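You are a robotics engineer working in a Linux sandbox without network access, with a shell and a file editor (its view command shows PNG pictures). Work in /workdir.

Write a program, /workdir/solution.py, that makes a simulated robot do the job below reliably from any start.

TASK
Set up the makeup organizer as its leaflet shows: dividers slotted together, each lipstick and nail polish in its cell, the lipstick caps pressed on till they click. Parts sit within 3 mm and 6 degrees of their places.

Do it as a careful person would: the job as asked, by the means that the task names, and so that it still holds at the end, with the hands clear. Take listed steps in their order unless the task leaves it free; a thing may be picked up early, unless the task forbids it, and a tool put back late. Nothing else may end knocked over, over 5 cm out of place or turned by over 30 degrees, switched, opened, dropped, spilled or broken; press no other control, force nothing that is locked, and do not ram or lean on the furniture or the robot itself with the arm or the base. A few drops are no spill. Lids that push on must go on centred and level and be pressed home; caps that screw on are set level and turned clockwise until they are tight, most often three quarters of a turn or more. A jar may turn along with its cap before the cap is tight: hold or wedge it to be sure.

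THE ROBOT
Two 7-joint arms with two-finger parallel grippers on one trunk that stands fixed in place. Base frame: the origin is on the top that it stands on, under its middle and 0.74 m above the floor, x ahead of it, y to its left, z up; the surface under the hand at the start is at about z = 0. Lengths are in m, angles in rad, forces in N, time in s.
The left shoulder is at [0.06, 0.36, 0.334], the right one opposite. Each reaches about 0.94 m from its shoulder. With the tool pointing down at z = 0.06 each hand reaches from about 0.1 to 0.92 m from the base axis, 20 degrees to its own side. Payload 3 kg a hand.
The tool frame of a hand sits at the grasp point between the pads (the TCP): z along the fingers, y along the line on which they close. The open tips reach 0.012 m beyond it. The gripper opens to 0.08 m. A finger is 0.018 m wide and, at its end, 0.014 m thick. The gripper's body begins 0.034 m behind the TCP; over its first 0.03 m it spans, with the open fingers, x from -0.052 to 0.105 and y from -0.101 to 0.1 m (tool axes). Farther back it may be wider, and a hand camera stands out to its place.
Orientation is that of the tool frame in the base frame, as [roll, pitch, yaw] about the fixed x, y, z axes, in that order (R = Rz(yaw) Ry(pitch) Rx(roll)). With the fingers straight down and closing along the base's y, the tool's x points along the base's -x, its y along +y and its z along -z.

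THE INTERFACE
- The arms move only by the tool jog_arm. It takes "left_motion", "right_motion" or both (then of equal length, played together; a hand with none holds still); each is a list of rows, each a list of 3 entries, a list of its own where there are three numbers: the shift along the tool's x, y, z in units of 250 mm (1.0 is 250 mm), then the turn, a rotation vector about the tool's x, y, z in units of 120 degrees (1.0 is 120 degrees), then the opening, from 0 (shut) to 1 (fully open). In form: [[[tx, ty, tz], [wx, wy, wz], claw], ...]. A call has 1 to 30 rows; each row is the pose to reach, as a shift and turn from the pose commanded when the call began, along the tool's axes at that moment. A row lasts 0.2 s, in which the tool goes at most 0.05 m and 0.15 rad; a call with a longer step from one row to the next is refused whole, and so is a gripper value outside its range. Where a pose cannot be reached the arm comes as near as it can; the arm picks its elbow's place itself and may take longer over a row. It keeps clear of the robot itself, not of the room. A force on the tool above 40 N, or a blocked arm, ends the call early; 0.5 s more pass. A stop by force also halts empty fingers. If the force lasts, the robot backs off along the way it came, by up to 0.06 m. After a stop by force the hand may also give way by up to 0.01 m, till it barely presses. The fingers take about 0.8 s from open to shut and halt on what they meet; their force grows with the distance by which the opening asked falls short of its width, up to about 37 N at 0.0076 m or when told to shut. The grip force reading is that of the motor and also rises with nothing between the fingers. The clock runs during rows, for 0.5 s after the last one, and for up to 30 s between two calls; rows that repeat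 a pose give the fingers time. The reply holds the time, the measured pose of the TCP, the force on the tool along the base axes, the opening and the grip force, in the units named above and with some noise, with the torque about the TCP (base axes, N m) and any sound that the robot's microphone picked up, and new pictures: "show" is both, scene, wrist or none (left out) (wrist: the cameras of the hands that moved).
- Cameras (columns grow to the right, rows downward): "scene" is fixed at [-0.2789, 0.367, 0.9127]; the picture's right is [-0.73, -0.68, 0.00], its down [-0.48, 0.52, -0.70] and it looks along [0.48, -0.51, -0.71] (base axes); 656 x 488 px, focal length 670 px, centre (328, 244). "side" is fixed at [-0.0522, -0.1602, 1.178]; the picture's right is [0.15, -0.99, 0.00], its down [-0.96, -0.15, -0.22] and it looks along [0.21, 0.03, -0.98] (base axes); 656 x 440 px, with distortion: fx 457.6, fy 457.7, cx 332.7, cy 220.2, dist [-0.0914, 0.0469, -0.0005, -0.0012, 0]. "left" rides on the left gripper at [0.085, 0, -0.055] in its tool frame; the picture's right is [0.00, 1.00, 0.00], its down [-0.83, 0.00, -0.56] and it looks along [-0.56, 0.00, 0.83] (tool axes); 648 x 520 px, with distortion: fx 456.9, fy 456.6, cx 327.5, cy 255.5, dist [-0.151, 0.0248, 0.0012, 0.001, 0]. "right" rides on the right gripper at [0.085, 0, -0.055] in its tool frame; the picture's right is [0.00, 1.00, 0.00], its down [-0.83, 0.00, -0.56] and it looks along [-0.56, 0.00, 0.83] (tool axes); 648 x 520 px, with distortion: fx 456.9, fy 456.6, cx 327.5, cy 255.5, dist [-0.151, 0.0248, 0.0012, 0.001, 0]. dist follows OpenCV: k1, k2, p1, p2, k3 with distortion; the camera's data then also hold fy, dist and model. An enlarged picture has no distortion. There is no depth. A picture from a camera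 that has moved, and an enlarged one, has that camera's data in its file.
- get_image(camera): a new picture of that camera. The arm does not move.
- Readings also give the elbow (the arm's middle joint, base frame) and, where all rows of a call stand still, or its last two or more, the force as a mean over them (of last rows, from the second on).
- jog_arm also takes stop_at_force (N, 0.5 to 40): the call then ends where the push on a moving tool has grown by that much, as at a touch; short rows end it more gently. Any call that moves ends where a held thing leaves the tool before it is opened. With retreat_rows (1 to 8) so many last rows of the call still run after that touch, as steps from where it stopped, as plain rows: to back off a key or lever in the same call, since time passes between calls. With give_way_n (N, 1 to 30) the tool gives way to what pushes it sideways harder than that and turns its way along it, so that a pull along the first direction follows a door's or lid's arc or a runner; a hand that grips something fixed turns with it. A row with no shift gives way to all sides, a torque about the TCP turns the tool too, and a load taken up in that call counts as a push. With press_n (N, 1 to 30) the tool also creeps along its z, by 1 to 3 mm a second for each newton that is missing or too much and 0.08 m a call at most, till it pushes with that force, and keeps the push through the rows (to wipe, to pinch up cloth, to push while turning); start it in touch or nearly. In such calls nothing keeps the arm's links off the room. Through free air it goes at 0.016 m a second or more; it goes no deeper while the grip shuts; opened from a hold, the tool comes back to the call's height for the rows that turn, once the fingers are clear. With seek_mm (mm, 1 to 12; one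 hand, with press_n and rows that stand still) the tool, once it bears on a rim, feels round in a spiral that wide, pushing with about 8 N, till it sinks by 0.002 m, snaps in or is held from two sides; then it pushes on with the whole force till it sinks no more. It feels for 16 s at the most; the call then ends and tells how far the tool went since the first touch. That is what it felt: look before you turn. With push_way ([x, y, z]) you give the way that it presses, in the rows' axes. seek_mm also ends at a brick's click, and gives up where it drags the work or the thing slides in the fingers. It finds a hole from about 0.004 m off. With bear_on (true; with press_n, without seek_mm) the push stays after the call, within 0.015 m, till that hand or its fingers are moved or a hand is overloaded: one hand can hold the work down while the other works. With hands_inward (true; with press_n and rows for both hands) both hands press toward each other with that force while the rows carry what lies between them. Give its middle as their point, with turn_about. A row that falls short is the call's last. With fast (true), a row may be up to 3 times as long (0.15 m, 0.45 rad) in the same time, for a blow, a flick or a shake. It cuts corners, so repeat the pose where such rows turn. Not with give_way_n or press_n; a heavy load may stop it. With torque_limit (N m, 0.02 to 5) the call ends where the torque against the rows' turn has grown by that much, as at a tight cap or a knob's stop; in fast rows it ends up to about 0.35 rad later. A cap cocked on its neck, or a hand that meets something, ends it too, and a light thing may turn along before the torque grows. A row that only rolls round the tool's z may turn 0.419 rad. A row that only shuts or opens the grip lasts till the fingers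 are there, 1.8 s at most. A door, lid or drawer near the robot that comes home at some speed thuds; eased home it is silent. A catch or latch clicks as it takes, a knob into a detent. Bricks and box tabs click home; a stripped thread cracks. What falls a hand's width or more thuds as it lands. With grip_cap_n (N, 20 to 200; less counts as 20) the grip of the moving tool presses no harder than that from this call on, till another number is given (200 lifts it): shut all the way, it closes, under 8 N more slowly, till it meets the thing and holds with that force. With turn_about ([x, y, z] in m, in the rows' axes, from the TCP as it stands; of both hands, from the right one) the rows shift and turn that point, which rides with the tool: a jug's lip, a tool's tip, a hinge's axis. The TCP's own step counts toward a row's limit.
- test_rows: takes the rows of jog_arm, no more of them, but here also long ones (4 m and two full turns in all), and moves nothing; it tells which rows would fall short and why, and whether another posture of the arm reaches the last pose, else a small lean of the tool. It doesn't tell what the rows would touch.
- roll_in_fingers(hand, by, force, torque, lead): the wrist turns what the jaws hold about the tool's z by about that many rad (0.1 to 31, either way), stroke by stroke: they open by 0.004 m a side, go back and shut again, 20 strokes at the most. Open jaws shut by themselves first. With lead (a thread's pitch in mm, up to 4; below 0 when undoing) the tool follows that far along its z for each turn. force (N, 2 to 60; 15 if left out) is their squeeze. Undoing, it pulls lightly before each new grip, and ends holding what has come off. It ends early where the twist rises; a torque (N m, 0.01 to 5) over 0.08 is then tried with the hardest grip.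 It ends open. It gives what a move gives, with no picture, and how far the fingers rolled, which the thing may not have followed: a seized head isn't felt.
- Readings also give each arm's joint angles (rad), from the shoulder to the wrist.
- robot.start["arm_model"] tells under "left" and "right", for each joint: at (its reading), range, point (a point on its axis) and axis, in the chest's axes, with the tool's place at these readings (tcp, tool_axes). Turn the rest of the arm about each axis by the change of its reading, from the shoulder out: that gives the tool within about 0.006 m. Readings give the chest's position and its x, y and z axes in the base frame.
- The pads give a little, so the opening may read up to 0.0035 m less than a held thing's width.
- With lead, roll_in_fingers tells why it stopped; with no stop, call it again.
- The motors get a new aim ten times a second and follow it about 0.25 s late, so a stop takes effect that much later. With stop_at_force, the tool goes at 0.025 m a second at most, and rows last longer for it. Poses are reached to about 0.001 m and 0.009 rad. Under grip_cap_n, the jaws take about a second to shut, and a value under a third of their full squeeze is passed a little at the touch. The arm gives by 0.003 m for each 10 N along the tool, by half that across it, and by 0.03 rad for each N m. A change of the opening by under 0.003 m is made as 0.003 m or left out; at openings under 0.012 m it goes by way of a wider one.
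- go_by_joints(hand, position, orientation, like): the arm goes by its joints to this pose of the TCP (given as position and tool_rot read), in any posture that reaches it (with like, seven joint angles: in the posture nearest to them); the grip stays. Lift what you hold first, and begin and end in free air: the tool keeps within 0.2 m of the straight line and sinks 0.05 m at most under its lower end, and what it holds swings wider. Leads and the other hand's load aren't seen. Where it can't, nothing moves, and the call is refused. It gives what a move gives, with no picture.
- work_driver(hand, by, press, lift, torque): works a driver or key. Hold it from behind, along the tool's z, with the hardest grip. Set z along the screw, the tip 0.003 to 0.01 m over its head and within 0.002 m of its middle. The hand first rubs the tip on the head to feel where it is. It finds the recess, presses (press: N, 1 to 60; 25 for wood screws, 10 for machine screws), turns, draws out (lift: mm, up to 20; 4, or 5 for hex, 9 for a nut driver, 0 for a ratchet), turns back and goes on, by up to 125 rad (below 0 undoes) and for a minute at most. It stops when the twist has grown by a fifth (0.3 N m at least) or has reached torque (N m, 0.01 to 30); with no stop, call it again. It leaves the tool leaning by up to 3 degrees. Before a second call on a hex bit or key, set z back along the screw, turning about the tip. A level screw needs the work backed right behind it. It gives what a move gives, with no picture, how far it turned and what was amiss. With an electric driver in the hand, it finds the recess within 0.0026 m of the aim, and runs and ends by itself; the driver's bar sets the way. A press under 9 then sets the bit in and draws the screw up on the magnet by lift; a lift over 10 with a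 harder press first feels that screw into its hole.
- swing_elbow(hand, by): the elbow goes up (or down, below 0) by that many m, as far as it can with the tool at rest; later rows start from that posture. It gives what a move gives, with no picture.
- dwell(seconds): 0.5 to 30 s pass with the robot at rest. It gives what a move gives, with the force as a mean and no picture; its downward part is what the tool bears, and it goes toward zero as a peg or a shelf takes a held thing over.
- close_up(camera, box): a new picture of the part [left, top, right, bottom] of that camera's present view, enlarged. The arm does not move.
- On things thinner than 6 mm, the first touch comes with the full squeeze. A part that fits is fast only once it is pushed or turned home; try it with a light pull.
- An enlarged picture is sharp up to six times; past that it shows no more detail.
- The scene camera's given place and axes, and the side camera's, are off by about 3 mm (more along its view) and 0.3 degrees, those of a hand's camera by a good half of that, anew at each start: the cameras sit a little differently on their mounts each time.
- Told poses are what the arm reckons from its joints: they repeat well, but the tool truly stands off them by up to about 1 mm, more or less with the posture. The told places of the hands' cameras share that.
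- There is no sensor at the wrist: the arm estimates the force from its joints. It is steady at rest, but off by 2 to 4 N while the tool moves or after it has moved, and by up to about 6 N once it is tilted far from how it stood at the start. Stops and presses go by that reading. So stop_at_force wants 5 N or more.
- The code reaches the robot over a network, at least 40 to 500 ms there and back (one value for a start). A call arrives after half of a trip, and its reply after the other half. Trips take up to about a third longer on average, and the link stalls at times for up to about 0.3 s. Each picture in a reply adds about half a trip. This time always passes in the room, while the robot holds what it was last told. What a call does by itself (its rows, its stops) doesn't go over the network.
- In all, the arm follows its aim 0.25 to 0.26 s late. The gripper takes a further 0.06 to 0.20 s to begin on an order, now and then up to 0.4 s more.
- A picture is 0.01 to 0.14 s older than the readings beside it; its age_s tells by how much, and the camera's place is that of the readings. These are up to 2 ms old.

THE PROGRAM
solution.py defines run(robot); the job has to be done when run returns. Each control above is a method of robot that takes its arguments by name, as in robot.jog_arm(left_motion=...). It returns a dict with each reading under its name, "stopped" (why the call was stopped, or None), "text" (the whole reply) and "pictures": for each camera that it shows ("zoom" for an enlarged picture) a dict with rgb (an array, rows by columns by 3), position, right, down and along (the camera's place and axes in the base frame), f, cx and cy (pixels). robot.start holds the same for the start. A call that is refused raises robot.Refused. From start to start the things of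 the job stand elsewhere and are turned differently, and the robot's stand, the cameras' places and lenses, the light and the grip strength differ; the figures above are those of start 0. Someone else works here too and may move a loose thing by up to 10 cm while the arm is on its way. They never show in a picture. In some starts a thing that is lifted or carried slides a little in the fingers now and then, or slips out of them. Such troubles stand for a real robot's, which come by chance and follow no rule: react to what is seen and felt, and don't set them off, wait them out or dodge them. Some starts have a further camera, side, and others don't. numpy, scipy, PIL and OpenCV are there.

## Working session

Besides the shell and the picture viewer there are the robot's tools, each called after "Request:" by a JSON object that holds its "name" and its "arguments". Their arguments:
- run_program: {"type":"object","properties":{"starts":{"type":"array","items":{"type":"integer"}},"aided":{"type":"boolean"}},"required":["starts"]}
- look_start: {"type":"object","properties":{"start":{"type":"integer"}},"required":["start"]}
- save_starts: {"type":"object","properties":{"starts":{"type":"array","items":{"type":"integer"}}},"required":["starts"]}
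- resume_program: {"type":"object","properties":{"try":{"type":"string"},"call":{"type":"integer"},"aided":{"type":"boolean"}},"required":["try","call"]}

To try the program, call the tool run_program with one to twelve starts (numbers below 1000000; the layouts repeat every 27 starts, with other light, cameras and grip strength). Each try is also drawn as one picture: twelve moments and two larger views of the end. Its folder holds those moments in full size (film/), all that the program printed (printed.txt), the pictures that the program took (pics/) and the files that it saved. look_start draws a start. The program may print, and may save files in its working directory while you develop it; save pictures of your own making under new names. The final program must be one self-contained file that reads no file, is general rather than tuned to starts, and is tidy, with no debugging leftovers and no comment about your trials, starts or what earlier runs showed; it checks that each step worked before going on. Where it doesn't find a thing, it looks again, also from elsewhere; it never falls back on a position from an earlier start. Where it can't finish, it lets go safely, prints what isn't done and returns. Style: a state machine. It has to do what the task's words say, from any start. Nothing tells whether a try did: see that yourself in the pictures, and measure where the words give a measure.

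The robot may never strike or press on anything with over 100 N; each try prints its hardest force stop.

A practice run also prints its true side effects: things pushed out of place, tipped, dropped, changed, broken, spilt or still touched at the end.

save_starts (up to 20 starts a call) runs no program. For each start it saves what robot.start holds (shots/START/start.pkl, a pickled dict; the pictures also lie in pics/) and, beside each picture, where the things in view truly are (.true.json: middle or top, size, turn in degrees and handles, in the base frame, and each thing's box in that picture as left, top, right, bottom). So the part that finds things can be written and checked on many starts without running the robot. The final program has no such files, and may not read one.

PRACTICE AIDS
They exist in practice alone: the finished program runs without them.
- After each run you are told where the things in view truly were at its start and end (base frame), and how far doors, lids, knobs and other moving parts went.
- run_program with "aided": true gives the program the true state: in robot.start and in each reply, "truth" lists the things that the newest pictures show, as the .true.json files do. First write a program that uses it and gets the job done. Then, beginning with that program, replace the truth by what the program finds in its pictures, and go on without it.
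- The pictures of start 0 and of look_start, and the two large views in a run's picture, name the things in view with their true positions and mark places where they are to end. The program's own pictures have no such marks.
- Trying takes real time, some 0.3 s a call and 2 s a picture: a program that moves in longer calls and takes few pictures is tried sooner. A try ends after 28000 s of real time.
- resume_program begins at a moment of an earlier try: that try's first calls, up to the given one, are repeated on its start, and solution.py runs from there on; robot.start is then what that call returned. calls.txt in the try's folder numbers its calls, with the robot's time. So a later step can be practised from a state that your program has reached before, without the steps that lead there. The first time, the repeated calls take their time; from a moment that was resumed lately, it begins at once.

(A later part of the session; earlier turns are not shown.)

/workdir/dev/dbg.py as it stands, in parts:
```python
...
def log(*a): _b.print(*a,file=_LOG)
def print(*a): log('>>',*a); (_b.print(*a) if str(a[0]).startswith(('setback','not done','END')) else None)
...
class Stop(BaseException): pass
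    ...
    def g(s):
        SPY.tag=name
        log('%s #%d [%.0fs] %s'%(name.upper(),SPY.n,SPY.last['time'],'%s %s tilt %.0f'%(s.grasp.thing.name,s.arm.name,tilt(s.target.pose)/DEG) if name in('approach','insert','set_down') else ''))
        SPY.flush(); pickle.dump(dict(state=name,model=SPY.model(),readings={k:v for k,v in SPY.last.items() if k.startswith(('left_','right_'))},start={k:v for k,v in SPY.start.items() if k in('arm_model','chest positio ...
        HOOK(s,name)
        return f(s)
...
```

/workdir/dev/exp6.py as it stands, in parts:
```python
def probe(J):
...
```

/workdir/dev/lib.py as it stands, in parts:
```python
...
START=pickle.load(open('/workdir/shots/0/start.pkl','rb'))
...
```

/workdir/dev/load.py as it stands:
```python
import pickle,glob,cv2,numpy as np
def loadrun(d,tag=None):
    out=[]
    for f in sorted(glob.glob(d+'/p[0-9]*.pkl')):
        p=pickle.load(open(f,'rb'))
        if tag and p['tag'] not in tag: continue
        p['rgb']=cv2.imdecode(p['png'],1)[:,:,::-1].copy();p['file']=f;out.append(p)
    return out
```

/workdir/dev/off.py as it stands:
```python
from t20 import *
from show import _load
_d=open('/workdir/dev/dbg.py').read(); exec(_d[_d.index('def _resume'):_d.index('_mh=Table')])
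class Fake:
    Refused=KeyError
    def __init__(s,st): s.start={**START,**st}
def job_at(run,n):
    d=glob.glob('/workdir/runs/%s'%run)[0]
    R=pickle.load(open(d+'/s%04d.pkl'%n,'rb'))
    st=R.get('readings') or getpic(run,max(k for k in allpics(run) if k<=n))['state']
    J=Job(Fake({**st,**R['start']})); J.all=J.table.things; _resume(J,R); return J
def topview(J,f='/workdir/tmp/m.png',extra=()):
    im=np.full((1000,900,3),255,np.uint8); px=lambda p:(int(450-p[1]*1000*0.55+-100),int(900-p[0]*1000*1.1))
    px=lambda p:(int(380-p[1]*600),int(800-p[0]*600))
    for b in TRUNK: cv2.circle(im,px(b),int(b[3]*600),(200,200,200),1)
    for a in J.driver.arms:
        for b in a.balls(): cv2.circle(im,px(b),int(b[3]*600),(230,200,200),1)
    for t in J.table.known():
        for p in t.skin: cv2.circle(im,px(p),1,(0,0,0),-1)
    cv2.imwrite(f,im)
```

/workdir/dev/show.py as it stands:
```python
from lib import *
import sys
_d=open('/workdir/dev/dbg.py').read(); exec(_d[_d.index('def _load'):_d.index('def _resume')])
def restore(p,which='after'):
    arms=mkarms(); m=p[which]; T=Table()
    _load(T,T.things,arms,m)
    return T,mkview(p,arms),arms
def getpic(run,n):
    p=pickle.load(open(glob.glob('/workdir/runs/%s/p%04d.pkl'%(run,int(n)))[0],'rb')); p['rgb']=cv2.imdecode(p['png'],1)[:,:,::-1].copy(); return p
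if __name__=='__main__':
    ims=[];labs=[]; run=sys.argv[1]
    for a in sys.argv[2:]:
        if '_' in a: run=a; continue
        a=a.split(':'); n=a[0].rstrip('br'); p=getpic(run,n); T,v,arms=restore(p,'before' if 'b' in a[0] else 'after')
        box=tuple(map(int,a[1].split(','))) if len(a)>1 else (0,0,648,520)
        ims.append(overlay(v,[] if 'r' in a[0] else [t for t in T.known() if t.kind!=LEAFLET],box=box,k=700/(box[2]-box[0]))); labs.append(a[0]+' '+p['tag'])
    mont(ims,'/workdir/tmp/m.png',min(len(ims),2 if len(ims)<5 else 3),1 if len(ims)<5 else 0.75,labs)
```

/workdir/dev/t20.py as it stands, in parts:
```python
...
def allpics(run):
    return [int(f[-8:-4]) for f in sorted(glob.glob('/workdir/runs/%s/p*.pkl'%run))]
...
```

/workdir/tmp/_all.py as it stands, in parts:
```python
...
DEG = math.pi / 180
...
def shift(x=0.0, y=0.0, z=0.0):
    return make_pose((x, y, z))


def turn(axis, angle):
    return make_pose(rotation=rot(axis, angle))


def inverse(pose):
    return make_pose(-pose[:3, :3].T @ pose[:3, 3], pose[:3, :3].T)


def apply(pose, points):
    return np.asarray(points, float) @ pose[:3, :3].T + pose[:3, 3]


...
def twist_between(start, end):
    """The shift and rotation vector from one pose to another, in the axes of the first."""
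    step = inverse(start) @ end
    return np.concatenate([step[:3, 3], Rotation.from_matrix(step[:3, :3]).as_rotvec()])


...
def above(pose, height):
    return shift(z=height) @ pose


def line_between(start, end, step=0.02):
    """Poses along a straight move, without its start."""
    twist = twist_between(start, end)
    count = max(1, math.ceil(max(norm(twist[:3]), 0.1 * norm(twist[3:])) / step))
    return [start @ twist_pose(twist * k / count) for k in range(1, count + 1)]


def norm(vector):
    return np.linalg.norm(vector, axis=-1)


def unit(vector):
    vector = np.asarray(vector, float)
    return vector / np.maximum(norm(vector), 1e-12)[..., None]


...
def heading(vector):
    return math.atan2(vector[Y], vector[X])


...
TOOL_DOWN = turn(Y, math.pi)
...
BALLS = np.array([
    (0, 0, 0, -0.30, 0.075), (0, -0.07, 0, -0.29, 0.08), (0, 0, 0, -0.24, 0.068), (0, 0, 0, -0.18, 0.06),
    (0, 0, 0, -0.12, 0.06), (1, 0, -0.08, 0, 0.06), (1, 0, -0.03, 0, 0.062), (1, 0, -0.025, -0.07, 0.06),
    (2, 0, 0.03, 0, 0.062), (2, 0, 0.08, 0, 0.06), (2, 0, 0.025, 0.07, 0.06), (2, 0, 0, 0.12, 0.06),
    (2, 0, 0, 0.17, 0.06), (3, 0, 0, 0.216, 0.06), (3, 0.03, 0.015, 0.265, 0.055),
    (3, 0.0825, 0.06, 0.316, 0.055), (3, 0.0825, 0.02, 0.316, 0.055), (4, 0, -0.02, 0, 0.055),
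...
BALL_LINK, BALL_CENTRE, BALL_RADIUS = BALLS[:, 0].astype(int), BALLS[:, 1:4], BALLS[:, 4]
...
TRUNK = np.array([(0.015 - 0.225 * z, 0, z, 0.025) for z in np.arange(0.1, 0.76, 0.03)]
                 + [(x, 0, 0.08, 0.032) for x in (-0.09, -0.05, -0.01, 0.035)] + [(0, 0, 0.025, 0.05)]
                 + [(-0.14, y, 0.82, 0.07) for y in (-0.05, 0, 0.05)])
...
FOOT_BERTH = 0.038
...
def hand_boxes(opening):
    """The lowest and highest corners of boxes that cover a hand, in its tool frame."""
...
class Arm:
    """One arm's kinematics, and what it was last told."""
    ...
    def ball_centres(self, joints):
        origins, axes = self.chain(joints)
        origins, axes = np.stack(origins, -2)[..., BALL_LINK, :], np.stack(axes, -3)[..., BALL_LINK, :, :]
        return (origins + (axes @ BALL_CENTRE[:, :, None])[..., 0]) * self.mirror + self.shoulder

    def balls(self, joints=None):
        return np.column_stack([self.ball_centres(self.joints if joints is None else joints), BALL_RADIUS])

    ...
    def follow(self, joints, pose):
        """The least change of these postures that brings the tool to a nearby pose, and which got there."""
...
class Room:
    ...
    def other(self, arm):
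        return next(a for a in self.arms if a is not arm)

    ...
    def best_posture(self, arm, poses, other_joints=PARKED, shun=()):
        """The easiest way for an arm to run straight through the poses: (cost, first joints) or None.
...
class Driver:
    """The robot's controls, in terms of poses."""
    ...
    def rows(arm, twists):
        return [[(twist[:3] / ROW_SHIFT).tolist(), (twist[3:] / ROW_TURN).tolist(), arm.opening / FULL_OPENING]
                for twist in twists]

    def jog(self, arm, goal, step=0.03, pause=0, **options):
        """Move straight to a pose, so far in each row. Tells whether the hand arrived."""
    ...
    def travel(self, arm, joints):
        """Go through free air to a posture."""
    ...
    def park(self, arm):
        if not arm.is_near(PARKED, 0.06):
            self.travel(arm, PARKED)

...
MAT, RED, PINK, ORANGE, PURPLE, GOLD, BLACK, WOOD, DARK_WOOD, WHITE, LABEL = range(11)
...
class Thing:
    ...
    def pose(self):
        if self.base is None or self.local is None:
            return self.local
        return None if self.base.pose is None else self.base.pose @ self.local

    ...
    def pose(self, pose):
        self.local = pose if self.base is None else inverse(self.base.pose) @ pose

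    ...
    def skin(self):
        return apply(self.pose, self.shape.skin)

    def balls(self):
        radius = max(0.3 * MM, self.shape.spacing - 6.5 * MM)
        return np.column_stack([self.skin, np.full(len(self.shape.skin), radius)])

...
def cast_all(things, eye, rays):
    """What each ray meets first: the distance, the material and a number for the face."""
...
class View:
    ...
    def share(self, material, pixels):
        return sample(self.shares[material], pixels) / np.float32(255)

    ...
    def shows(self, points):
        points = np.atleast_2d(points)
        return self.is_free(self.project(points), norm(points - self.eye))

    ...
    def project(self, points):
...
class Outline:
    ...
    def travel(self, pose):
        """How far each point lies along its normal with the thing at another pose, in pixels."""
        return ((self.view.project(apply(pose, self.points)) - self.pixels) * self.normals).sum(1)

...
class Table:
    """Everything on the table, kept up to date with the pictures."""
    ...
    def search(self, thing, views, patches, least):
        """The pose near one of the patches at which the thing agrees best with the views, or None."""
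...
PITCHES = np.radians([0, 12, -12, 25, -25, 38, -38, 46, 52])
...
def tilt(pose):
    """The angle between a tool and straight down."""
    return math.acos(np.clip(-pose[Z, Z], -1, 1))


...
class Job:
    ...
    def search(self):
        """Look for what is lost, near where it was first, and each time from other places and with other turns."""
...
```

View /workdir/tmp/m.png

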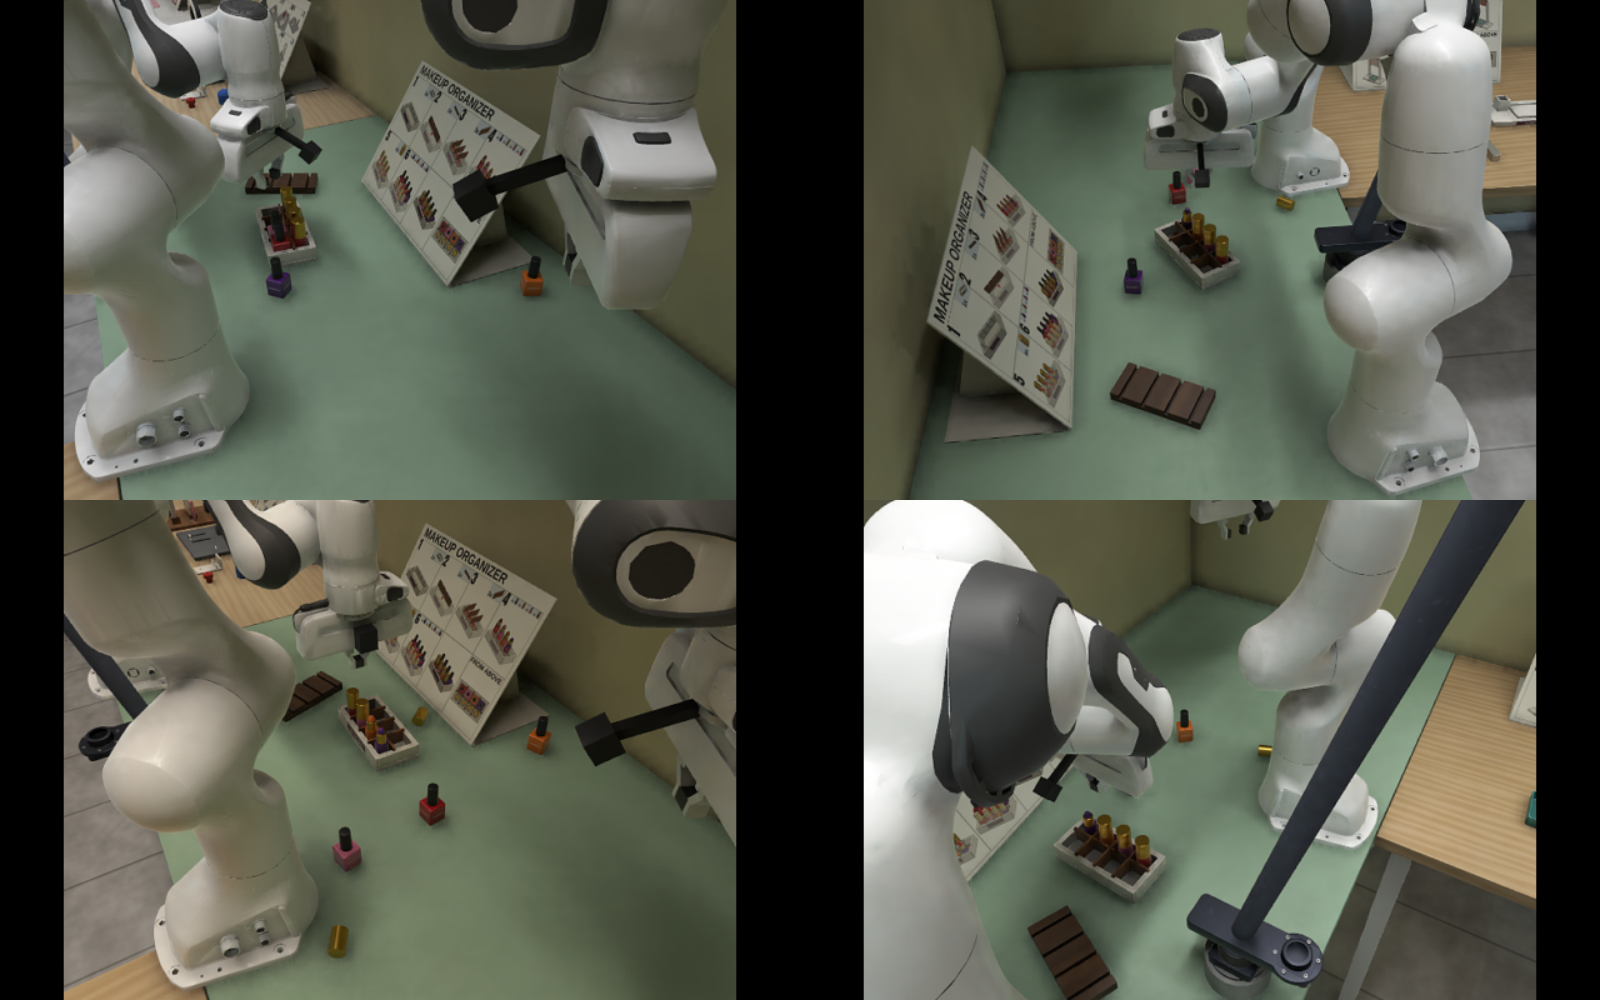

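```bash
cd /workdir/dev; ls; grep -l test_rows *.py; grep -rh "itself\|would" /workdir/runs/*/log.txt /workdir/runs/*/printed.txt | sed 's/[0-9.-]\+/N/g' | cut -c1-330 | sort | uniq -c | sort -rn | head -12; awk '/^APPROACH #346/,/^APPROACH #363/' /workdir/runs/019_start17/log.txt | grep "jog\|>>" | cut -c1-330
```

```text
allt.pkl
base0.py
build.sh
cal.pkl
cal2.pkl
col.pkl
col.py
dbg.py
dims.py
ed.py
exp1.py
exp2.py
exp3.py
exp4.py
exp5.py
exp6.py
expc.py
kin0.py
km.py
lg
lib.py
load.py
mont.py
off.py
py
resume.py
show.py
sm
src
src_old
stats.py
t1.py
t10.py
t11.py
t12.py
t13.py
t14.py
t15.py
t16.py
t17.py
t18.py
t19.py
t2.py
t20.py
t21.py
t22.py
t23.py
t24.py
t25.py
t26.py
t27.py
t28.py
t3.py
t30.py
t31.py
t32.py
t33.py
t34.py
t35.py
t4.py
t5.py
t6.py
t7.py
t8.py
t9.py
zm.py
     29     #N N jog r p[N N N] F[N, N, N] gap N/N right hand out of reach, approached as far as the arm can: row N (row N: the arm would meet the robot's body; short by N m and N rad)
     11     #N N jog r p[N N N] F[N, N, N] gap N/N right hand out of reach, approached as far as the arm can: row N (row N: the arm would meet the other arm; short by N m and N rad)
      7     #N N jog l p[N N N] F[N, N, N] gap N/N left hand out of reach, approached as far as the arm can: row N (row N: the arm would meet the robot's body; short by N m and N rad)
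      3 N {'stopped': None, 'text': "right hand would fall short: row N (row N: the arm would meet the robot's body; short by N m and N rad; another posture of the arm reaches the last pose)", 'right hand would fall short': "row N (row N: the arm would meet the robot's body; short by N m and N rad; another posture of the arm reaches the
      3     #N N jog l p[N N N] F[N, N, N] gap N/N left hand out of reach, approached as far as the arm can: row N (row N: the arm would meet the other arm; short by N m and N rad)
    #347 557.3 jog l p[255.9 -78.8 145.2] F[-1.7, -1.3, -0.6] gap 36.0/0 
    #352 564.2 jog l p[48.9 -228.5 138.8] F[-0.1, 0.2, -0.8] gap 36.0/0 
    #353 567.7 jog l p[48.6 -228.6 100.1] F[-2.3, -0.8, 1.3] gap 36.0/0 left hand out of reach, approached as far as the arm can: row 15 (row 15: the arm would meet the robot's body; short by 0.004 m and 0.0 rad)
>> setback: the hand met something above the orange lipstick
    #354 570.3 jog l p[48.5 -228.7 129.5] F[-3.9, -0.3, -1.1] gap 36.0/0 
    #355 571.6 jog l p[49.1 -228.1 181.5] F[-1.6, -0.6, -0.5] gap 36.0/0 
    #356 579.1 jog l p[48.7 -228.2 181.4] F[-1.5, -0.5, -0.5] gap 36.0/0 
    #360 581.2 jog l p[49.1 -228.9 138.0] F[-3.0, 0.0, 1.3] gap 36.0/0 
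    #361 584.6 jog l p[49.3 -228.8 100.4] F[-3.3, -1.2, -0.3] gap 36.0/0 left hand out of reach, approached as far as the arm can: row 14 (row 14: the arm would meet the robot's body; short by 0.004 m and 0.0 rad)
>> setback: the hand met something above the orange lipstick
    #362 587.3 jog l p[49.1 -228.6 130.1] F[-1.3, -0.9, -0.9] gap 36.0/0 
    #363 588.7 jog l p[48.8 -228.9 180.5] F[-2.0, -1.1, -1.7] gap 36.0/0 left hand out of reach, approached as far as the arm can: row 4 (row 4: the arm would meet the other arm; short by 0.004 m and 0.0 rad)
```

```bash
cd /workdir/dev; cat build.sh; cat > exp7.py <<'E'
def run(robot):
    import re
    global FOOT_BERTH
    D=Driver(robot,Table()); room=D.room; room.table.leaflet.pose=shift(3,0,0)
    rng=np.random.default_rng(int(abs(robot.start['left_position'][0])*1e4)); out=[]; t0=_time.time()
    for a in D.arms: D.jog(a,above(a.aim,max(0,0.35-a.pose[2,3])))
    D.park(D.arms[1]); right=D.arms[1]
    for block_,(arm,foot) in enumerate([(D.arms[0],right.shoulder),(right,right.shoulder),(right,np.zeros(3))]):
        D.park(room.other(arm)); n=0
        while n<(150,70,50)[block_]:
            az=rng.uniform(-100,100)*DEG if block_==1 else rng.uniform(-10,110)*DEG if block_==0 else rng.uniform(-90,60)*DEG
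            u=np.array([math.cos(az),math.sin(az),0]); z=rng.choice([0.017,0.017,0.03,0.053,0.065,0.1])
            R=turn(Z,rng.uniform(0,7))@TOOL_DOWN@turn(Y,rng.choice(PITCHES))
            d=0.26
            start=shift(*(foot*(1,1,0)+u*d+(0,0,z)))@R; hi=above(start,0.13)
            f=room.best_posture(arm,[hi,start])
            if not f or f[0]>3: continue
            try: D.travel(arm,f[1])
            except Setback: continue
            poses=[shift(*-u*0.007*k)@start for k in range(30)]
            arm.opening=0.035
            r=robot.test_rows(**{arm.name+'_motion':D.rows(arm,[twist_between(arm.aim,p) for p in poses])})
            n+=1; out.append(dict(block=block_,arm=arm.name,poses=poses,joints=arm.joints,other=room.other(arm).joints,aim=arm.aim,text=r['text']))
            if n<4: log(r['text'][:900])
            pickle.dump(dict(out=out,start={k:v for k,v in robot.start.items() if k in('arm_model','chest position')}),open('probe.pkl','wb'))
    _b.print('done',_time.time()-t0)
E
./build.sh src/*.py dbg.py exp7.py
```

```text
#!/bin/bash
# build.sh files...
cd /workdir/dev; cat "$@" > ../solution.py; python3 -m py_compile ../solution.py
```

Request:
{"name": "run_program", "arguments": {"starts": [0,8]}}

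```text
start 0: the program ran to its end; ended at 1591 s after 1072 calls; force stops 0; side effects: none; picture: runs/020_start0/film.png
truly, at the start (base frame, m): makeup organizer middle [0.223, -0.211, 0.017], turned 176.0 degrees; long divider middle [0.37, 0.174, 0.022], turned -90.0 degrees; short divider middle [0.33, 0.174, 0.022], turned -90.0 degrees; short divider middle [0.29, 0.174, 0.022], turned -90.0 degrees; short divider middle [0.25, 0.174, 0.022], turned -90.0 degrees; red lipstick middle [0.301, -0.115, 0.033], turned 129.0 degrees; red nail polish middle [0.393, -0.152, 0.036], turned -4.0 degrees; pink lipstick middle [0.553, -0.507, 0.033], turned 6.0 degrees; pink nail polish middle [0.22, -0.526, 0.036], turned 25.0 degrees; orange lipstick middle [0.094, -0.17, 0.033], turned -32.0 degrees; orange nail polish middle [0.332, -0.471, 0.036], turned -71.0 degrees; purple lipstick middle [0.374, -0.276, 0.033], turned -32.0 degrees; purple nail polish middle [0.284, -0.346, 0.036], turned 152.0 degrees; lipstick cap middle [0.303, 0.005, 0.012], turned -3.0 degrees; lipstick cap middle [0.357, -0.082, 0.012], turned -132.0 degrees; lipstick cap middle [0.356, -0.332, 0.012], turned -12.0 degrees
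truly, at the end (base frame, m): makeup organizer middle [0.223, -0.211, 0.017], turned 176.0 degrees; long divider middle [0.37, 0.174, 0.022], turned -90.0 degrees; short divider middle [0.33, 0.174, 0.022], turned -90.0 degrees; short divider middle [0.29, 0.174, 0.022], turned -90.0 degrees; short divider middle [0.25, 0.174, 0.022], turned -90.0 degrees; red lipstick middle [0.301, -0.115, 0.033], turned 129.0 degrees; red nail polish middle [0.413, -0.22, 0.016], turned -12.0 degrees; pink lipstick middle [0.553, -0.507, 0.033], turned 6.0 degrees; pink nail polish middle [0.22, -0.526, 0.036], turned 25.0 degrees; orange lipstick middle [0.094, -0.17, 0.033], turned -32.0 degrees; orange nail polish middle [0.332, -0.471, 0.036], turned -71.0 degrees; purple lipstick middle [0.374, -0.276, 0.033], turned -32.0 degrees; purple nail polish middle [0.284, -0.346, 0.036], turned 152.0 degrees; lipstick cap middle [0.303, 0.005, 0.012], turned -3.0 degrees; lipstick cap middle [0.357, -0.082, 0.012], turned -132.0 degrees; lipstick cap middle [0.356, -0.332, 0.012], turned -12.0 degrees
done 888.2602646350861

start 8: the program ran to its end; ended at 1838 s after 1083 calls; force stops 0; side effects: none; picture: runs/020_start8/film.png
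truly, at the start (base frame, m): makeup organizer middle [0.283, 0.03, 0.017], turned -86.0 degrees; long divider middle [0.419, 0.204, 0.022], turned -82.0 degrees; short divider middle [0.379, 0.199, 0.022], turned -82.0 degrees; short divider middle [0.34, 0.193, 0.022], turned -82.0 degrees; short divider middle [0.3, 0.187, 0.022], turned -82.0 degrees; red lipstick middle [0.269, -0.342, 0.033], turned -158.0 degrees; red nail polish middle [0.458, 0.054, 0.036], turned -58.0 degrees; pink lipstick middle [0.459, -0.055, 0.033], turned 87.0 degrees; pink nail polish middle [0.257, -0.16, 0.036], turned -97.0 degrees; orange lipstick middle [0.21, -0.325, 0.033], turned -20.0 degrees; orange nail polish middle [0.387, -0.241, 0.036], turned -76.0 degrees; purple lipstick middle [0.392, 0.071, 0.033], turned 91.0 degrees; purple nail polish middle [0.355, -0.332, 0.036], turned -39.0 degrees; lipstick cap middle [0.209, -0.105, 0.012], turned 94.0 degrees; lipstick cap middle [0.386, -0.004, 0.012], turned -147.0 degrees; lipstick cap middle [0.361, -0.43, 0.012], turned 114.0 degrees
truly, at the end (base frame, m): makeup organizer middle [0.283, 0.03, 0.017], turned -86.0 degrees; long divider middle [0.419, 0.204, 0.022], turned -82.0 degrees; short divider middle [0.379, 0.199, 0.022], turned -82.0 degrees; short divider middle [0.34, 0.193, 0.022], turned -82.0 degrees; short divider middle [0.3, 0.187, 0.022], turned -82.0 degrees; red lipstick middle [0.269, -0.342, 0.033], turned -158.0 degrees; red nail polish middle [0.458, 0.054, 0.036], turned -58.0 degrees; pink lipstick middle [0.459, -0.055, 0.033], turned 87.0 degrees; pink nail polish middle [0.257, -0.16, 0.036], turned -97.0 degrees; orange lipstick middle [0.21, -0.325, 0.033], turned -20.0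 degrees; orange nail polish middle [0.387, -0.241, 0.036], turned -76.0 degrees; purple lipstick middle [0.392, 0.071, 0.033], turned 91.0 degrees; purple nail polish middle [0.355, -0.332, 0.036], turned -39.0 degrees; lipstick cap middle [0.209, -0.105, 0.012], turned 94.0 degrees; lipstick cap middle [0.386, -0.004, 0.012], turned -147.0 degrees; lipstick cap middle [0.361, -0.43, 0.012], turned 114.0 degrees
done 975.2010378837585
```

```bash
cd /workdir/dev; export OMP_NUM_THREADS=1; head -4 /workdir/runs/020_start0/log.txt | cut -c1-600; grep "would" /workdir/runs/020_start0/log.txt | head -3 | cut -c1-500; cat > t36.py <<'E'
from lib import *
import re
def load():
    R=[]
    for run in('020_start0','020_start8'):
        D=pickle.load(open('/workdir/runs/%s/probe.pkl'%run,'rb')); st={**START,**D['start']}
        arms={n:Arm(n,st) for n in('left','right')}
        for o in D['out']:
            m=re.search(r'row (\d+): ([^;]*); short by ([\d.]+) m and ([\d.]+) rad',o['text'])
            if not m: R.append(None); continue
            k=int(m.group(1))-1; a=arms[o['arm']]; j=o['joints'][None]
            if k==0: R.append(None); continue
            for p in line_between(o['aim'],o['poses'][0])+o['poses'][:k]: j,_=a.follow(j,p)
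            s=float(m.group(3)); p=o['poses'][k].copy(); p[:3,3]+=(o['poses'][k-1][:3,3]-p[:3,3])*min(s/0.007,1)
            j,_=a.follow(j,p)
            R.append(dict(block=o['block'],why=m.group(2),pose=p,j=j[0],arm=a,arms=arms,other=o['other'],short=s,run=run))
    return R
if __name__=='__main__':
    R=load(); print(len(R),sum(r is None for r in R)); R=[r for r in R if r]
    print(collections.Counter((r['block'],r['why']) for r in R)); print(collections.Counter(r['short'] for r in R).most_common(8))
    pickle.dump([{k:(v if k not in('arm','arms') else v.name if k=='arm' else {n:a.shoulder for n,a in v.items()}) for k,v in r.items()} for r in R],open('/workdir/tmp/probe.pkl','wb'))
    for b in(0,1,2):
        Q=[r for r in R if r['block']==b and 'meet' in r['why']]; rows=[]
        for r in Q:
            c=r['arm'].ball_centres(r['j']); ob=r['arms']['right'].balls(r['other'] if b==0 else r['j']); ob=ob[BALL_LINK<=(7 if b==0 else 1)] if b<2 else TRUNK
            sel=np.flatnonzero(BALL_LINK>=5); G=norm(c[sel,None]-ob[:,:3])-ob[:,3]-BALL_RADIUS[sel,None]; i,k=np.unravel_index(G.argmin(),G.shape)
            rows.append((sel[i],k,G.min()*1e3))
        rows=np.array(rows)
        print('block',b)
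        for i in np.unique(rows[:,0]):
            q=rows[rows[:,0]==i]; print('  ball',int(i),BALLS[int(i)],len(q),np.percentile(q[:,2],[0,25,50,75,100]).round(0),collections.Counter(q[:,1].astype(int).tolist()).most_common(3))
E
./py t36.py
```

```text
left hand would fall short: row 9, 10, 11, 12, 13, 14, 15, 16, 17, 18, 19, 20, 21, 22, 23, 24, 25, 26, 27, 28, 29, 30 (row 9: the arm would meet the robot's body; short by 0.007 m and 0.0 rad; no clear posture reaches the last pose from here)
left hand would fall short: row 21, 22, 23, 24, 25, 26, 27, 28, 29, 30 (row 21: the arm would meet the other arm; short by 0.006 m and 0.0 rad; no clear posture reaches the last pose from here)
left hand would fall short: row 21, 22, 23, 24, 25, 26, 27, 28, 29, 30 (row 21: the arm would meet the robot's body; short by 0.006 m and 0.0 rad; no clear posture reaches the last pose from here)
right hand would fall short: row 14, 15, 16, 17, 18, 19, 20, 21, 22, 23, 24, 25, 26, 27, 28, 29, 30 (row 14: the arm would meet the robot's body; short by 0.006 m and 0.0 rad; no clear posture reaches the last pose from here)
left hand would fall short: row 9, 10, 11, 12, 13, 14, 15, 16, 17, 18, 19, 20, 21, 22, 23, 24, 25, 26, 27, 28, 29, 30 (row 9: the arm would meet the robot's body; short by 0.007 m and 0.0 rad; no clear posture reaches the last pose from here)
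left hand would fall short: row 21, 22, 23, 24, 25, 26, 27, 28, 29, 30 (row 21: the arm would meet the other arm; short by 0.006 m and 0.0 rad; no clear posture reaches the last pose from here)
left hand would fall short: row 21, 22, 23, 24, 25, 26, 27, 28, 29, 30 (row 21: the arm would meet the robot's body; short by 0.006 m and 0.0 rad; no clear posture reaches the last pose from here)
540 11
Counter({(0, "the arm would meet the robot's body"): 232, (1, "the arm would meet the robot's body"): 96, (2, "the arm would meet the robot's body"): 88, (0, 'the arm would meet the other arm'): 67, (1, 'joint 4 at its end (1 is at the shoulder)'): 36, (1, 'joint 4, 7 at its end (1 is at the shoulder)'): 6, (1, 'joint 2, 4 at its end (1 is at the shoulder)'): 2, (0, 'the arm is stretched'): 1, (2, 'joint 1, 5 at its end (1 is at the shoulder)'): 1})
[(0.007, 97), (0.004, 94), (0.005, 76), (0.006, 71), (0.008, 64), (0.009, 57), (0.01, 49), (0.003, 21)]
block 0
  ball 24 [ 5.     0.     0.088 -0.07   0.036] 14 [-23.  -2.   6.  17.  29.] [(9, 14)]
  ball 25 [5.    0.    0.075 0.    0.055] 113 [-52.   1.  11.  23.  40.] [(9, 113)]
  ball 27 [ 6.    -0.085  0.     0.01   0.048] 1 [44. 44. 44. 44. 44.] [(9, 1)]
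  ball 28 [ 6.    -0.085  0.    -0.035  0.05 ] 73 [-3.  5. 12. 27. 40.] [(9, 72), (4, 1)]
  ball 30 [ 7.     0.     0.075 -0.088  0.03 ] 4 [35. 36. 36. 37. 40.] [(2, 4)]
  ball 31 [ 7.     0.    -0.075 -0.088  0.03 ] 12 [27. 31. 33. 34. 38.] [(2, 10), (0, 2)]
  ball 32 [ 7.     0.     0.    -0.08   0.035] 1 [65. 65. 65. 65. 65.] [(2, 1)]
  ball 33 [ 7.     0.     0.078 -0.058  0.027] 26 [30. 33. 34. 36. 40.] [(0, 17), (2, 9)]
  ball 34 [ 7.     0.    -0.078 -0.058  0.027] 22 [24. 33. 35. 36. 39.] [(2, 12), (0, 9), (3, 1)]
  ball 35 [ 7.     0.087  0.    -0.058  0.025] 33 [-1. 29. 31. 34. 39.] [(2, 22), (3, 7), (4, 3)]
block 1
  ball 24 [ 5.     0.     0.088 -0.07   0.036] 1 [42. 42. 42. 42. 42.] [(6, 1)]
  ball 25 [5.    0.    0.075 0.    0.055] 12 [ 6. 17. 42. 57. 81.] [(4, 6), (7, 3), (6, 2)]
  ball 26 [6.    0.    0.    0.    0.052] 5 [15. 23. 31. 57. 81.] [(5, 3), (7, 1), (6, 1)]
  ball 31 [ 7.     0.    -0.075 -0.088  0.03 ] 1 [24. 24. 24. 24. 24.] [(1, 1)]
  ball 33 [ 7.     0.     0.078 -0.058  0.027] 21 [20. 28. 33. 36. 41.] [(0, 15), (2, 5), (1, 1)]
  ball 34 [ 7.     0.    -0.078 -0.058  0.027] 18 [16. 25. 34. 39. 61.] [(0, 11), (2, 4), (1, 2)]
  ball 35 [ 7.     0.087  0.    -0.058  0.025] 38 [-3. 19. 26. 30. 57.] [(2, 19), (3, 15), (4, 4)]
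block 2
  ball 25 [5.    0.    0.075 0.    0.055] 11 [-42. -19. -12.  -2.  10.] [(6, 4), (5, 3), (7, 2)]
  ball 28 [ 6.    -0.085  0.    -0.035  0.05 ] 13 [-11.  -4.  -1.  -0.  17.] [(5, 3), (4, 3), (3, 3)]
  ball 29 [ 7.     0.     0.    -0.135  0.048] 4 [-16. -13. -11.  -9.  -6.] [(26, 4)]
  ball 30 [ 7.     0.     0.075 -0.088  0.03 ] 4 [-29. -16. -11. -10.  -9.] [(26, 3), (3, 1)]
  ball 31 [ 7.     0.    -0.075 -0.088  0.03 ] 5 [-30. -18.  -4.  -3.   3.] [(26, 4), (3, 1)]
  ball 32 [ 7.     0.     0.    -0.08   0.035] 4 [-11.   8.  18.  24.  33.] [(26, 4)]
  ball 33 [ 7.     0.     0.078 -0.058  0.027] 13 [-30. -23. -19. -13.  23.] [(26, 12), (1, 1)]
  ball 34 [ 7.     0.    -0.078 -0.058  0.027] 10 [-35. -29. -20.  -3.   4.] [(26, 10)]
  ball 35 [ 7.     0.087  0.    -0.058  0.025] 24 [-32.  -8.  -3.   7.  30.] [(26, 14), (1, 4), (27, 3)]
```

```bash
cd /workdir/dev; export OMP_NUM_THREADS=1; cat > /tmp/a.py <<'E'
from t36 import *
R=[r for r in load() if r and 'meet' in r['why'] and r['block']<2]
B=hand_boxes(0.035); names=['body','wrist','back','cam1','cam2','f1','f2','f3','f4']
def gaps(r):
    foot=r['arms']['right'].balls(r['other'] if r['block']==0 else r['j']); out={}
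    f0=foot[BALL_LINK==0]
    for n,b in zip(names,B):
        local=apply(inverse(r['pose']),f0[:,:3]); be=np.maximum(b[0]-local,local-b[1]); d=norm(np.maximum(be,0))-f0[:,3]; out[n]=d.min()*1e3; out[n+'_k']=d.argmin()
    c=r['arm'].ball_centres(r['j'])
    for L in(5,6,7):
        sel=np.flatnonzero(BALL_LINK==L) if L<7 else [29]
        out['L%d-0'%L]=(norm(c[sel,None]-f0[:,:3])-f0[:,3]-BALL_RADIUS[sel,None]).min()*1e3
        o=foot[(BALL_LINK>0)&(BALL_LINK<=(7 if r['block']==0 else 2))]
        out['L%d-arm'%L]=(norm(c[sel,None]-o[:,:3])-o[:,3]-BALL_RADIUS[sel,None]).min()*1e3
    sel=np.arange(30,35); out['balls']=(norm(c[sel,None]-f0[:,:3])-f0[:,3]-BALL_RADIUS[sel,None]).min()*1e3
    out['camball']=(norm(c[35]-f0[:,:3])-f0[:,3]-0.025).min()*1e3
    return out
G=[gaps(r) for r in R]
for k in G[0]:
    if not k.endswith('_k'): print('%8s'%k,np.percentile([g[k] for g in G],[0,1,3,6,10,20,30,40,50,60,75]).round(0))
import matplotlib
E
./py /tmp/a.py 2>&1 | grep -v "Traceback\|File\|import\|Module"
```

```text
    body [ 5. 11. 15. 16. 18. 22. 26. 29. 34. 43. 55.]
   wrist [15. 36. 46. 53. 58. 69. 75. 82. 87. 93. 98.]
    back [ 21.  22.  28.  34.  38.  65.  78.  84.  88.  94. 101.]
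    cam1 [ 14.  16.  26.  30.  36.  41.  47.  62.  94. 106. 117.]
    cam2 [  5.   9.  23.  29.  32.  37.  42.  62.  97. 125. 153.]
      f1 [ 16.  27.  30.  34.  40.  49.  64.  81.  93.  98. 117.]
      f2 [ 18.  25.  30.  36.  41.  52.  66.  78.  88.  97. 117.]
      f3 [ 25.  34.  38.  44.  48.  56.  68.  81.  87.  97. 117.]
      f4 [ 28.  35.  40.  47.  51.  56.  66.  77.  88.  95. 117.]
    L5-0 [ 10.  24.  37.  49.  58.  70.  82.  89.  97. 107. 130.]
  L5-arm [-52. -33. -22.  -6.   2.  15.  27.  38.  49.  60.  79.]
    L6-0 [ 13.  46.  55.  64.  72.  84.  91. 100. 106. 111. 122.]
  L6-arm [-3.  1.  3.  6. 14. 33. 45. 57. 69. 76. 91.]
    L7-0 [ 44.  52.  62.  68.  75.  83.  90.  96. 100. 104. 110.]
  L7-arm [ 28.  40.  51.  61.  72.  90. 101. 112. 119. 129. 142.]
   balls [16. 21. 27. 30. 32. 34. 36. 39. 44. 56. 70.]
 camball [ -3.   3.  16.  23.  27.  32.  37.  58.  90. 119. 138.]
```

```bash
cd /workdir/dev; export OMP_NUM_THREADS=1; cat > /tmp/a.py <<'E'
from t36 import *
R=[r for r in load() if r and 'meet' in r['why'] and r['block']<2]
# foot axis in tool frame at height of the hand body
rows=[]
for r in R:
    sh=r['arms']['right'].shoulder*(1,1,0); p=r['pose']
    c=apply(p,BALL_CENTRE[30:36])-sh; f0=r['arms']['right'].balls(r['j'])[BALL_LINK==0]
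    G=norm(c[:,None]+sh-f0[:,:3])-f0[:,3]-BALL_RADIUS[30:36,None]; i,k=np.unravel_index(G.argmin(),G.shape)
    rows.append((30+i,k,G.min()*1e3,heading(c[i])/DEG,c[i,2]*1e3,norm(c[i,:2])*1e3,'other' in r['why'],r['block'],tilt(p)/DEG,r['short']*1e3,r['run'][-1]=='8'))
rows=np.array(rows,float)
for sel,nm in((rows[:,0]<35,'body'),(rows[:,0]==35,'cam')):
    q=rows[sel&(rows[:,2]<48)]; q=q[np.argsort(q[:,2])]
    print(nm,len(q)); print(q[:14].round(0)); print(q[len(q)//2-3:len(q)//2+3].round(0)); print(q[-12:].round(0))
print(R[0]['arms']['right'].shoulder,R[-1]['arms']['right'].shoulder)
E
./py /tmp/a.py
```

```text
body 199
[[  34.    1.   16. -128.   53.  152.    0.    1.   52.    8.    0.]
 [  33.    0.   20.  -62.   63.  118.    0.    1.   38.    6.    1.]
 [  33.    1.   20. -110.   70.  130.    0.    1.   25.    5.    0.]
 [  34.    1.   21. -101.   74.  117.    0.    1.   12.    5.    1.]
 [  33.    0.   21.  -99.   74.  116.    0.    1.   12.    5.    0.]
 [  34.    2.   21.  -83.  101.  116.    0.    1.   52.    8.    1.]
 [  33.    0.   22.  -56.   63.  121.    0.    1.   38.    5.    0.]
 [  34.    0.   24.  -64.   57.  123.    0.    1.   46.    4.    1.]
 [  31.    1.   24. -111.  107.  123.    0.    1.   52.    9.    0.]
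 [  34.    0.   24.  -38.   57.  124.    0.    1.   46.   10.    1.]
 [  33.    0.   24.    9.   53.  125.    0.    0.   52.    8.    1.]
 [  33.    0.   26.   27.   57.  126.    0.    1.   46.   10.    1.]
 [  34.    2.   27.   96.   88.  122.    1.    0.    0.    8.    0.]
 [  30.    0.   27.   43.   71.  126.    0.    0.   52.   10.    1.]]
[[ 34.   0.  35.  23.  70. 132.   0.   1.  25.   4.   0.]
 [ 33.   0.  35.  86.  76. 130.   0.   0.  38.   9.   1.]
 [ 33.   0.  35.   5.  70. 132.   0.   1.  46.   5.   1.]
 [ 33.   0.  35.  22.  70. 132.   0.   0.  46.   9.   1.]
 [ 31.   2.  35.  22. 103. 133.   0.   0.  12.   4.   1.]
 [ 33.   2.  35.  73.  87. 130.   0.   0.  12.   8.   0.]]
[[ 33.   3.  46.  82. 158. 133.   1.   0.   0.   9.   1.]
 [ 33.   3.  46.  45. 157. 133.   0.   0.  12.   6.   0.]
 [ 33.   2.  46.  36.  83. 141.   0.   1.  25.   4.   1.]
 [ 33.   3.  46.  83. 158. 133.   1.   0.   0.   7.   0.]
 [ 33.   3.  46.  35. 153. 133.   0.   0.  25.   5.   0.]
 [ 33.   2.  47.  -0. 111. 141.   1.   0.   0.   7.   1.]
 [ 30.   2.  47.  52.  97. 145.   0.   0.  25.  10.   0.]
 [ 30.   2.  47.  36. 103. 145.   0.   0.  12.   7.   1.]
 [ 33.   2.  47.  54.  93. 142.   0.   0.  46.   6.   0.]
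 [ 34.   3.  47.  36. 157. 134.   0.   0.  12.   5.   1.]
 [ 34.   2.  48.  28. 105. 142.   0.   0.  46.   8.   1.]
 [ 34.   3.  48.  81. 153. 135.   0.   0.  25.   4.   0.]]
cam 133
[[ 35.   4.  -3. -32. 199.  80.   0.   1.  38.   8.   1.]
 [ 35.   4.  -1.  55. 189.  80.   1.   0.  25.  10.   1.]
 [ 35.   3.   1.  30. 164.  85.   1.   0.  38.   5.   1.]
 [ 35.   4.   2.  33. 199.  86.   0.   0.  38.   6.   1.]
 [ 35.   4.   3.  51. 199.  87.   0.   1.  38.   6.   0.]
 [ 35.   4.   3.  56. 189.  85.   1.   0.  25.   7.   0.]
 [ 35.   4.   4. -88. 199.  88.   0.   1.  38.   4.   0.]
 [ 35.   4.   5.  32. 189.  86.   1.   0.  25.   5.   0.]
 [ 35.   3.   8.  48. 175.  91.   1.   0.  12.   7.   1.]
 [ 35.   4.   9.  61. 199.  93.   1.   0.  38.   6.   1.]
 [ 35.   3.  12. -77. 157.  97.   0.   1.  52.   6.   0.]
 [ 35.   3.  16.  19. 156. 101.   0.   0.  46.   6.   0.]
 [ 35.   2.  16. -66. 106. 109.   0.   1.  25.   8.   0.]
 [ 35.   2.  16. -48. 116. 107.   0.   1.  38.   6.   0.]]
[[ 35.   3.  31.   0. 154. 116.   0.   1.  25.   7.   0.]
 [ 35.   2.  31.  50.  92. 124.   0.   0.  12.   4.   1.]
 [ 35.   2.  31.  54. 120. 121.   0.   0.  46.   8.   0.]
 [ 35.   2.  31.  -1. 119. 121.   0.   0.  25.   4.   0.]
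 [ 35.   0.  31.  83.  69. 126.   0.   0.  12.   5.   0.]
 [ 35.   2.  31.  38. 120. 121.   0.   0.  46.   5.   1.]]
[[ 35.   3.  38.  19. 154. 123.   0.   0.  25.   6.   1.]
 [ 35.   3.  38.  69. 142. 123.   0.   1.  25.   4.   1.]
 [ 35.   3.  38.  18. 142. 123.   0.   0.  25.   6.   0.]
 [ 35.   3.  39.  55. 142. 123.   1.   0.  25.   4.   1.]
 [ 35.   3.  39.  47. 156. 124.   0.   0.  46.   5.   1.]
 [ 35.   4.  39.  56. 199. 124.   0.   0.  38.   5.   1.]
 [ 35.   3.  40. -82. 169. 124.   0.   1.  52.   3.   0.]
 [ 35.   2.  42.  60. 140. 127.   0.   0.  12.   7.   1.]
 [ 35.   4.  43.  39. 199. 127.   0.   0.  38.   7.   0.]
 [ 35.   4.  44. -20. 199. 128.   1.   0.  38.   9.   0.]
 [ 35.   4.  46.  21. 199. 130.   0.   0.  38.   3.   1.]
 [ 35.   3.  47.  65. 152. 132.   1.   0.  38.   7.   1.]]
[ 0.06  -0.36   0.334] [ 0.06  -0.36   0.334]
```

```bash
cd /workdir/runs; grep -B7 "slipped out" 01[6-9]_*/log.txt | grep -v "picture\|LOST\|CHOOSE" | sed 's/  */ /g; s/log.txt//' | cut -c1-170 | tail -42; cd /workdir/dev; export OMP_NUM_THREADS=1; cat > /tmp/a.py <<'E'
from off import *
from show import *
for d in sorted(glob.glob('/workdir/runs/019_*')+[d for d in glob.glob('/workdir/runs/018_*') if d.endswith(('t4','t8','t9','t10'))]):
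    run=os.path.basename(d); ps=[]
    for n in allpics(run)[:6]:
        p=getpic(run,n)
        if p['tag']=='survey': ps.append(p)
    T,_,_=restore(getpic(run,allpics(run)[8]),'after'); vs=[restore(p)[1] for p in ps]
    xs=np.arange(0.62,0.82,0.002); out=[]
    for y in np.arange(-0.8,0.5,0.1):
        P=np.array([(x,y,0) for x in xs])
        for v in vs:
            ok=v.shows(P)&(cast_all([T.leaflet],v.eye,unit(P-v.eye))[1]==MAT)
            if ok[20:80].all():
                s=v.share(MAT,v.project(P))>0.5
                if s[:30].mean()>0.8: out.append('%.1f:%.0f'%(y,xs[np.argmax(np.cumsum(s-0.5))]*1e3)); break
    L=T.leaflet; print(run[4:],'leaf',L.pose[:2,3].round(3),'yaw %.0f'%(heading(L.pose[:3,1])/DEG-90),'top x %.3f'%L.skin[:,0].max(),' '.join(out))
E
./py /tmp/a.py
```

```text
018_start10/- #617 1037.2 jog r p[406.0 -357.8 52.3] F[-0.2, 1.3, 0.0] gap 42.2/0 
018_start10/-TAKE #617 [1037s] 
018_start10/- #618 1040.2 jog r p[406.6 -357.2 17.3] F[0.1, 0.8, 0.5] gap 42.2/0 
018_start10/- #619 1041.8 jog r p[406.6 -357.2 17.4] F[0.3, 0.8, 0.7] gap 22.9/28 
018_start10/- #620 1044.6 jog r p[406.2 -357.5 47.3] F[-0.8, 0.1, -1.1] gap 22.9/28 
018_start10/- #621 1045.7 jog r p[406.0 -357.7 83.8] F[-0.4, 0.0, -1.4] gap 0.0/22 stopped in row 3 (right hand): the held thing left the tool; the commanded pose is now 
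018_start10/:>> setback: the lipstick cap slipped out of the fingers
--
018_start10/- fit red nail polish s=0.51 d[0.2 0.4 -0.1](-0.7) vs truth [-0.2 -0.5 -0.2] tilt 0/0
018_start10/- #956 1729.5 jog r p[351.4 61.5 110.3] F[1.4, 0.0, 1.6] gap 35.2/0 
018_start10/-TAKE #956 [1730s] 
018_start10/- #957 1732.6 jog r p[351.1 61.5 75.1] F[1.4, -1.3, 1.0] gap 35.2/0 
018_start10/- #958 1734.0 jog r p[351.0 61.5 75.1] F[1.2, -1.1, 1.2] gap 17.0/28 
018_start10/- #959 1736.7 jog r p[351.3 61.0 105.3] F[0.7, 0.2, -0.1] gap 0.0/22 stopped in row 11 (right hand): the held thing left the tool; the commanded pose is now t
018_start10/:>> setback: the red nail polish slipped out of the fingers
--
019_start0/- #746 1265.6 jog r p[208.3 -45.5 102.7] F[-0.8, 1.9, 0.9] gap 16.8/0 
019_start0/-CARRY #746 [1266s] 
019_start0/- held lipstick cap s=0.06 [-0.1 -0.0 -0.2](0.01 0.00 0.00) vs truth [-102.9 -55.2 85.4] tilt 90/90
019_start0/- #749 1269.5 go_ r p[208.4 -45.4 102.5] F[-0.9, 1.9, 1.0] gap 0.0/29 stopped (right hand): the held thing left the tool; the commanded pose is now the measure
019_start0/:>> setback: the lipstick cap slipped out of the fingers
--
019_start0/- #930 1561.9 jog l p[338.6 -25.4 52.7] F[1.1, 0.8, -0.1] gap 42.0/0 
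019_start0/-TAKE #930 [1562s] 
019_start0/- #931 1564.9 jog l p[338.8 -25.7 17.9] F[0.9, 1.5, -0.3] gap 42.0/0 
019_start0/- #932 1566.5 jog l p[338.8 -25.6 17.7] F[1.1, 1.3, -0.3] gap 23.0/37 
019_start0/- #933 1569.2 jog l p[338.4 -25.2 47.5] F[0.3, 1.3, -0.8] gap 23.0/37 
019_start0/- #934 1570.6 jog l p[338.5 -25.3 102.3] F[0.1, 1.9, 0.4] gap 0.0/28 stopped in row 4 (left hand): the held thing left the tool; the commanded pose is now the 
019_start0/:>> setback: the lipstick cap slipped out of the fingers
start10 leaf [ 0.505 -0.087] yaw -3 top x 0.666 -0.6:744 -0.5:744 -0.4:744
start4 leaf [ 0.506 -0.109] yaw -2 top x 0.661 -0.5:740 -0.4:744
start8 leaf [ 0.524 -0.042] yaw 0 top x 0.674 -0.6:746 -0.5:746 -0.4:746 -0.3:744
start9 leaf [ 0.534 -0.123] yaw 0 top x 0.684 -0.6:748 -0.5:748 -0.4:746
start0 leaf [ 0.513 -0.14 ] yaw 5 top x 0.678 -0.6:748 -0.5:748 -0.4:748
start1 leaf [0.526 0.063] yaw -3 top x 0.684 -0.6:746 -0.5:748 -0.4:748 -0.3:750 -0.2:746
start12 leaf [ 0.523 -0.114] yaw -5 top x 0.690 -0.6:742 -0.5:742 -0.4:742
start13 leaf [ 0.521 -0.213] yaw -0 top x 0.671 -0.6:744 -0.5:744
start14 leaf [ 0.513 -0.042] yaw 3 top x 0.670 -0.6:744 -0.5:744 -0.4:744
start15 leaf [ 0.51  -0.019] yaw 0 top x 0.658 -0.6:746 -0.5:746 -0.4:746
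start16 leaf [ 0.521 -0.195] yaw -1 top x 0.672 -0.6:744 -0.5:744
start17 leaf [ 0.471 -0.072] yaw 5 top x 0.637 -0.6:696 -0.5:696 -0.4:698 -0.3:698
start18 leaf [ 0.522 -0.012] yaw 4 top x 0.684 -0.6:744 -0.5:744 -0.4:744 -0.3:744
start2 leaf [ 0.517 -0.113] yaw -4 top x 0.681 -0.6:744 -0.5:746
start3 leaf [0.519 0.09 ] yaw 1 top x 0.671 -0.5:748 -0.4:748 -0.3:750 -0.2:744
start5 leaf [ 0.502 -0.088] yaw -5 top x 0.669 -0.6:750 -0.5:748 -0.4:748
```

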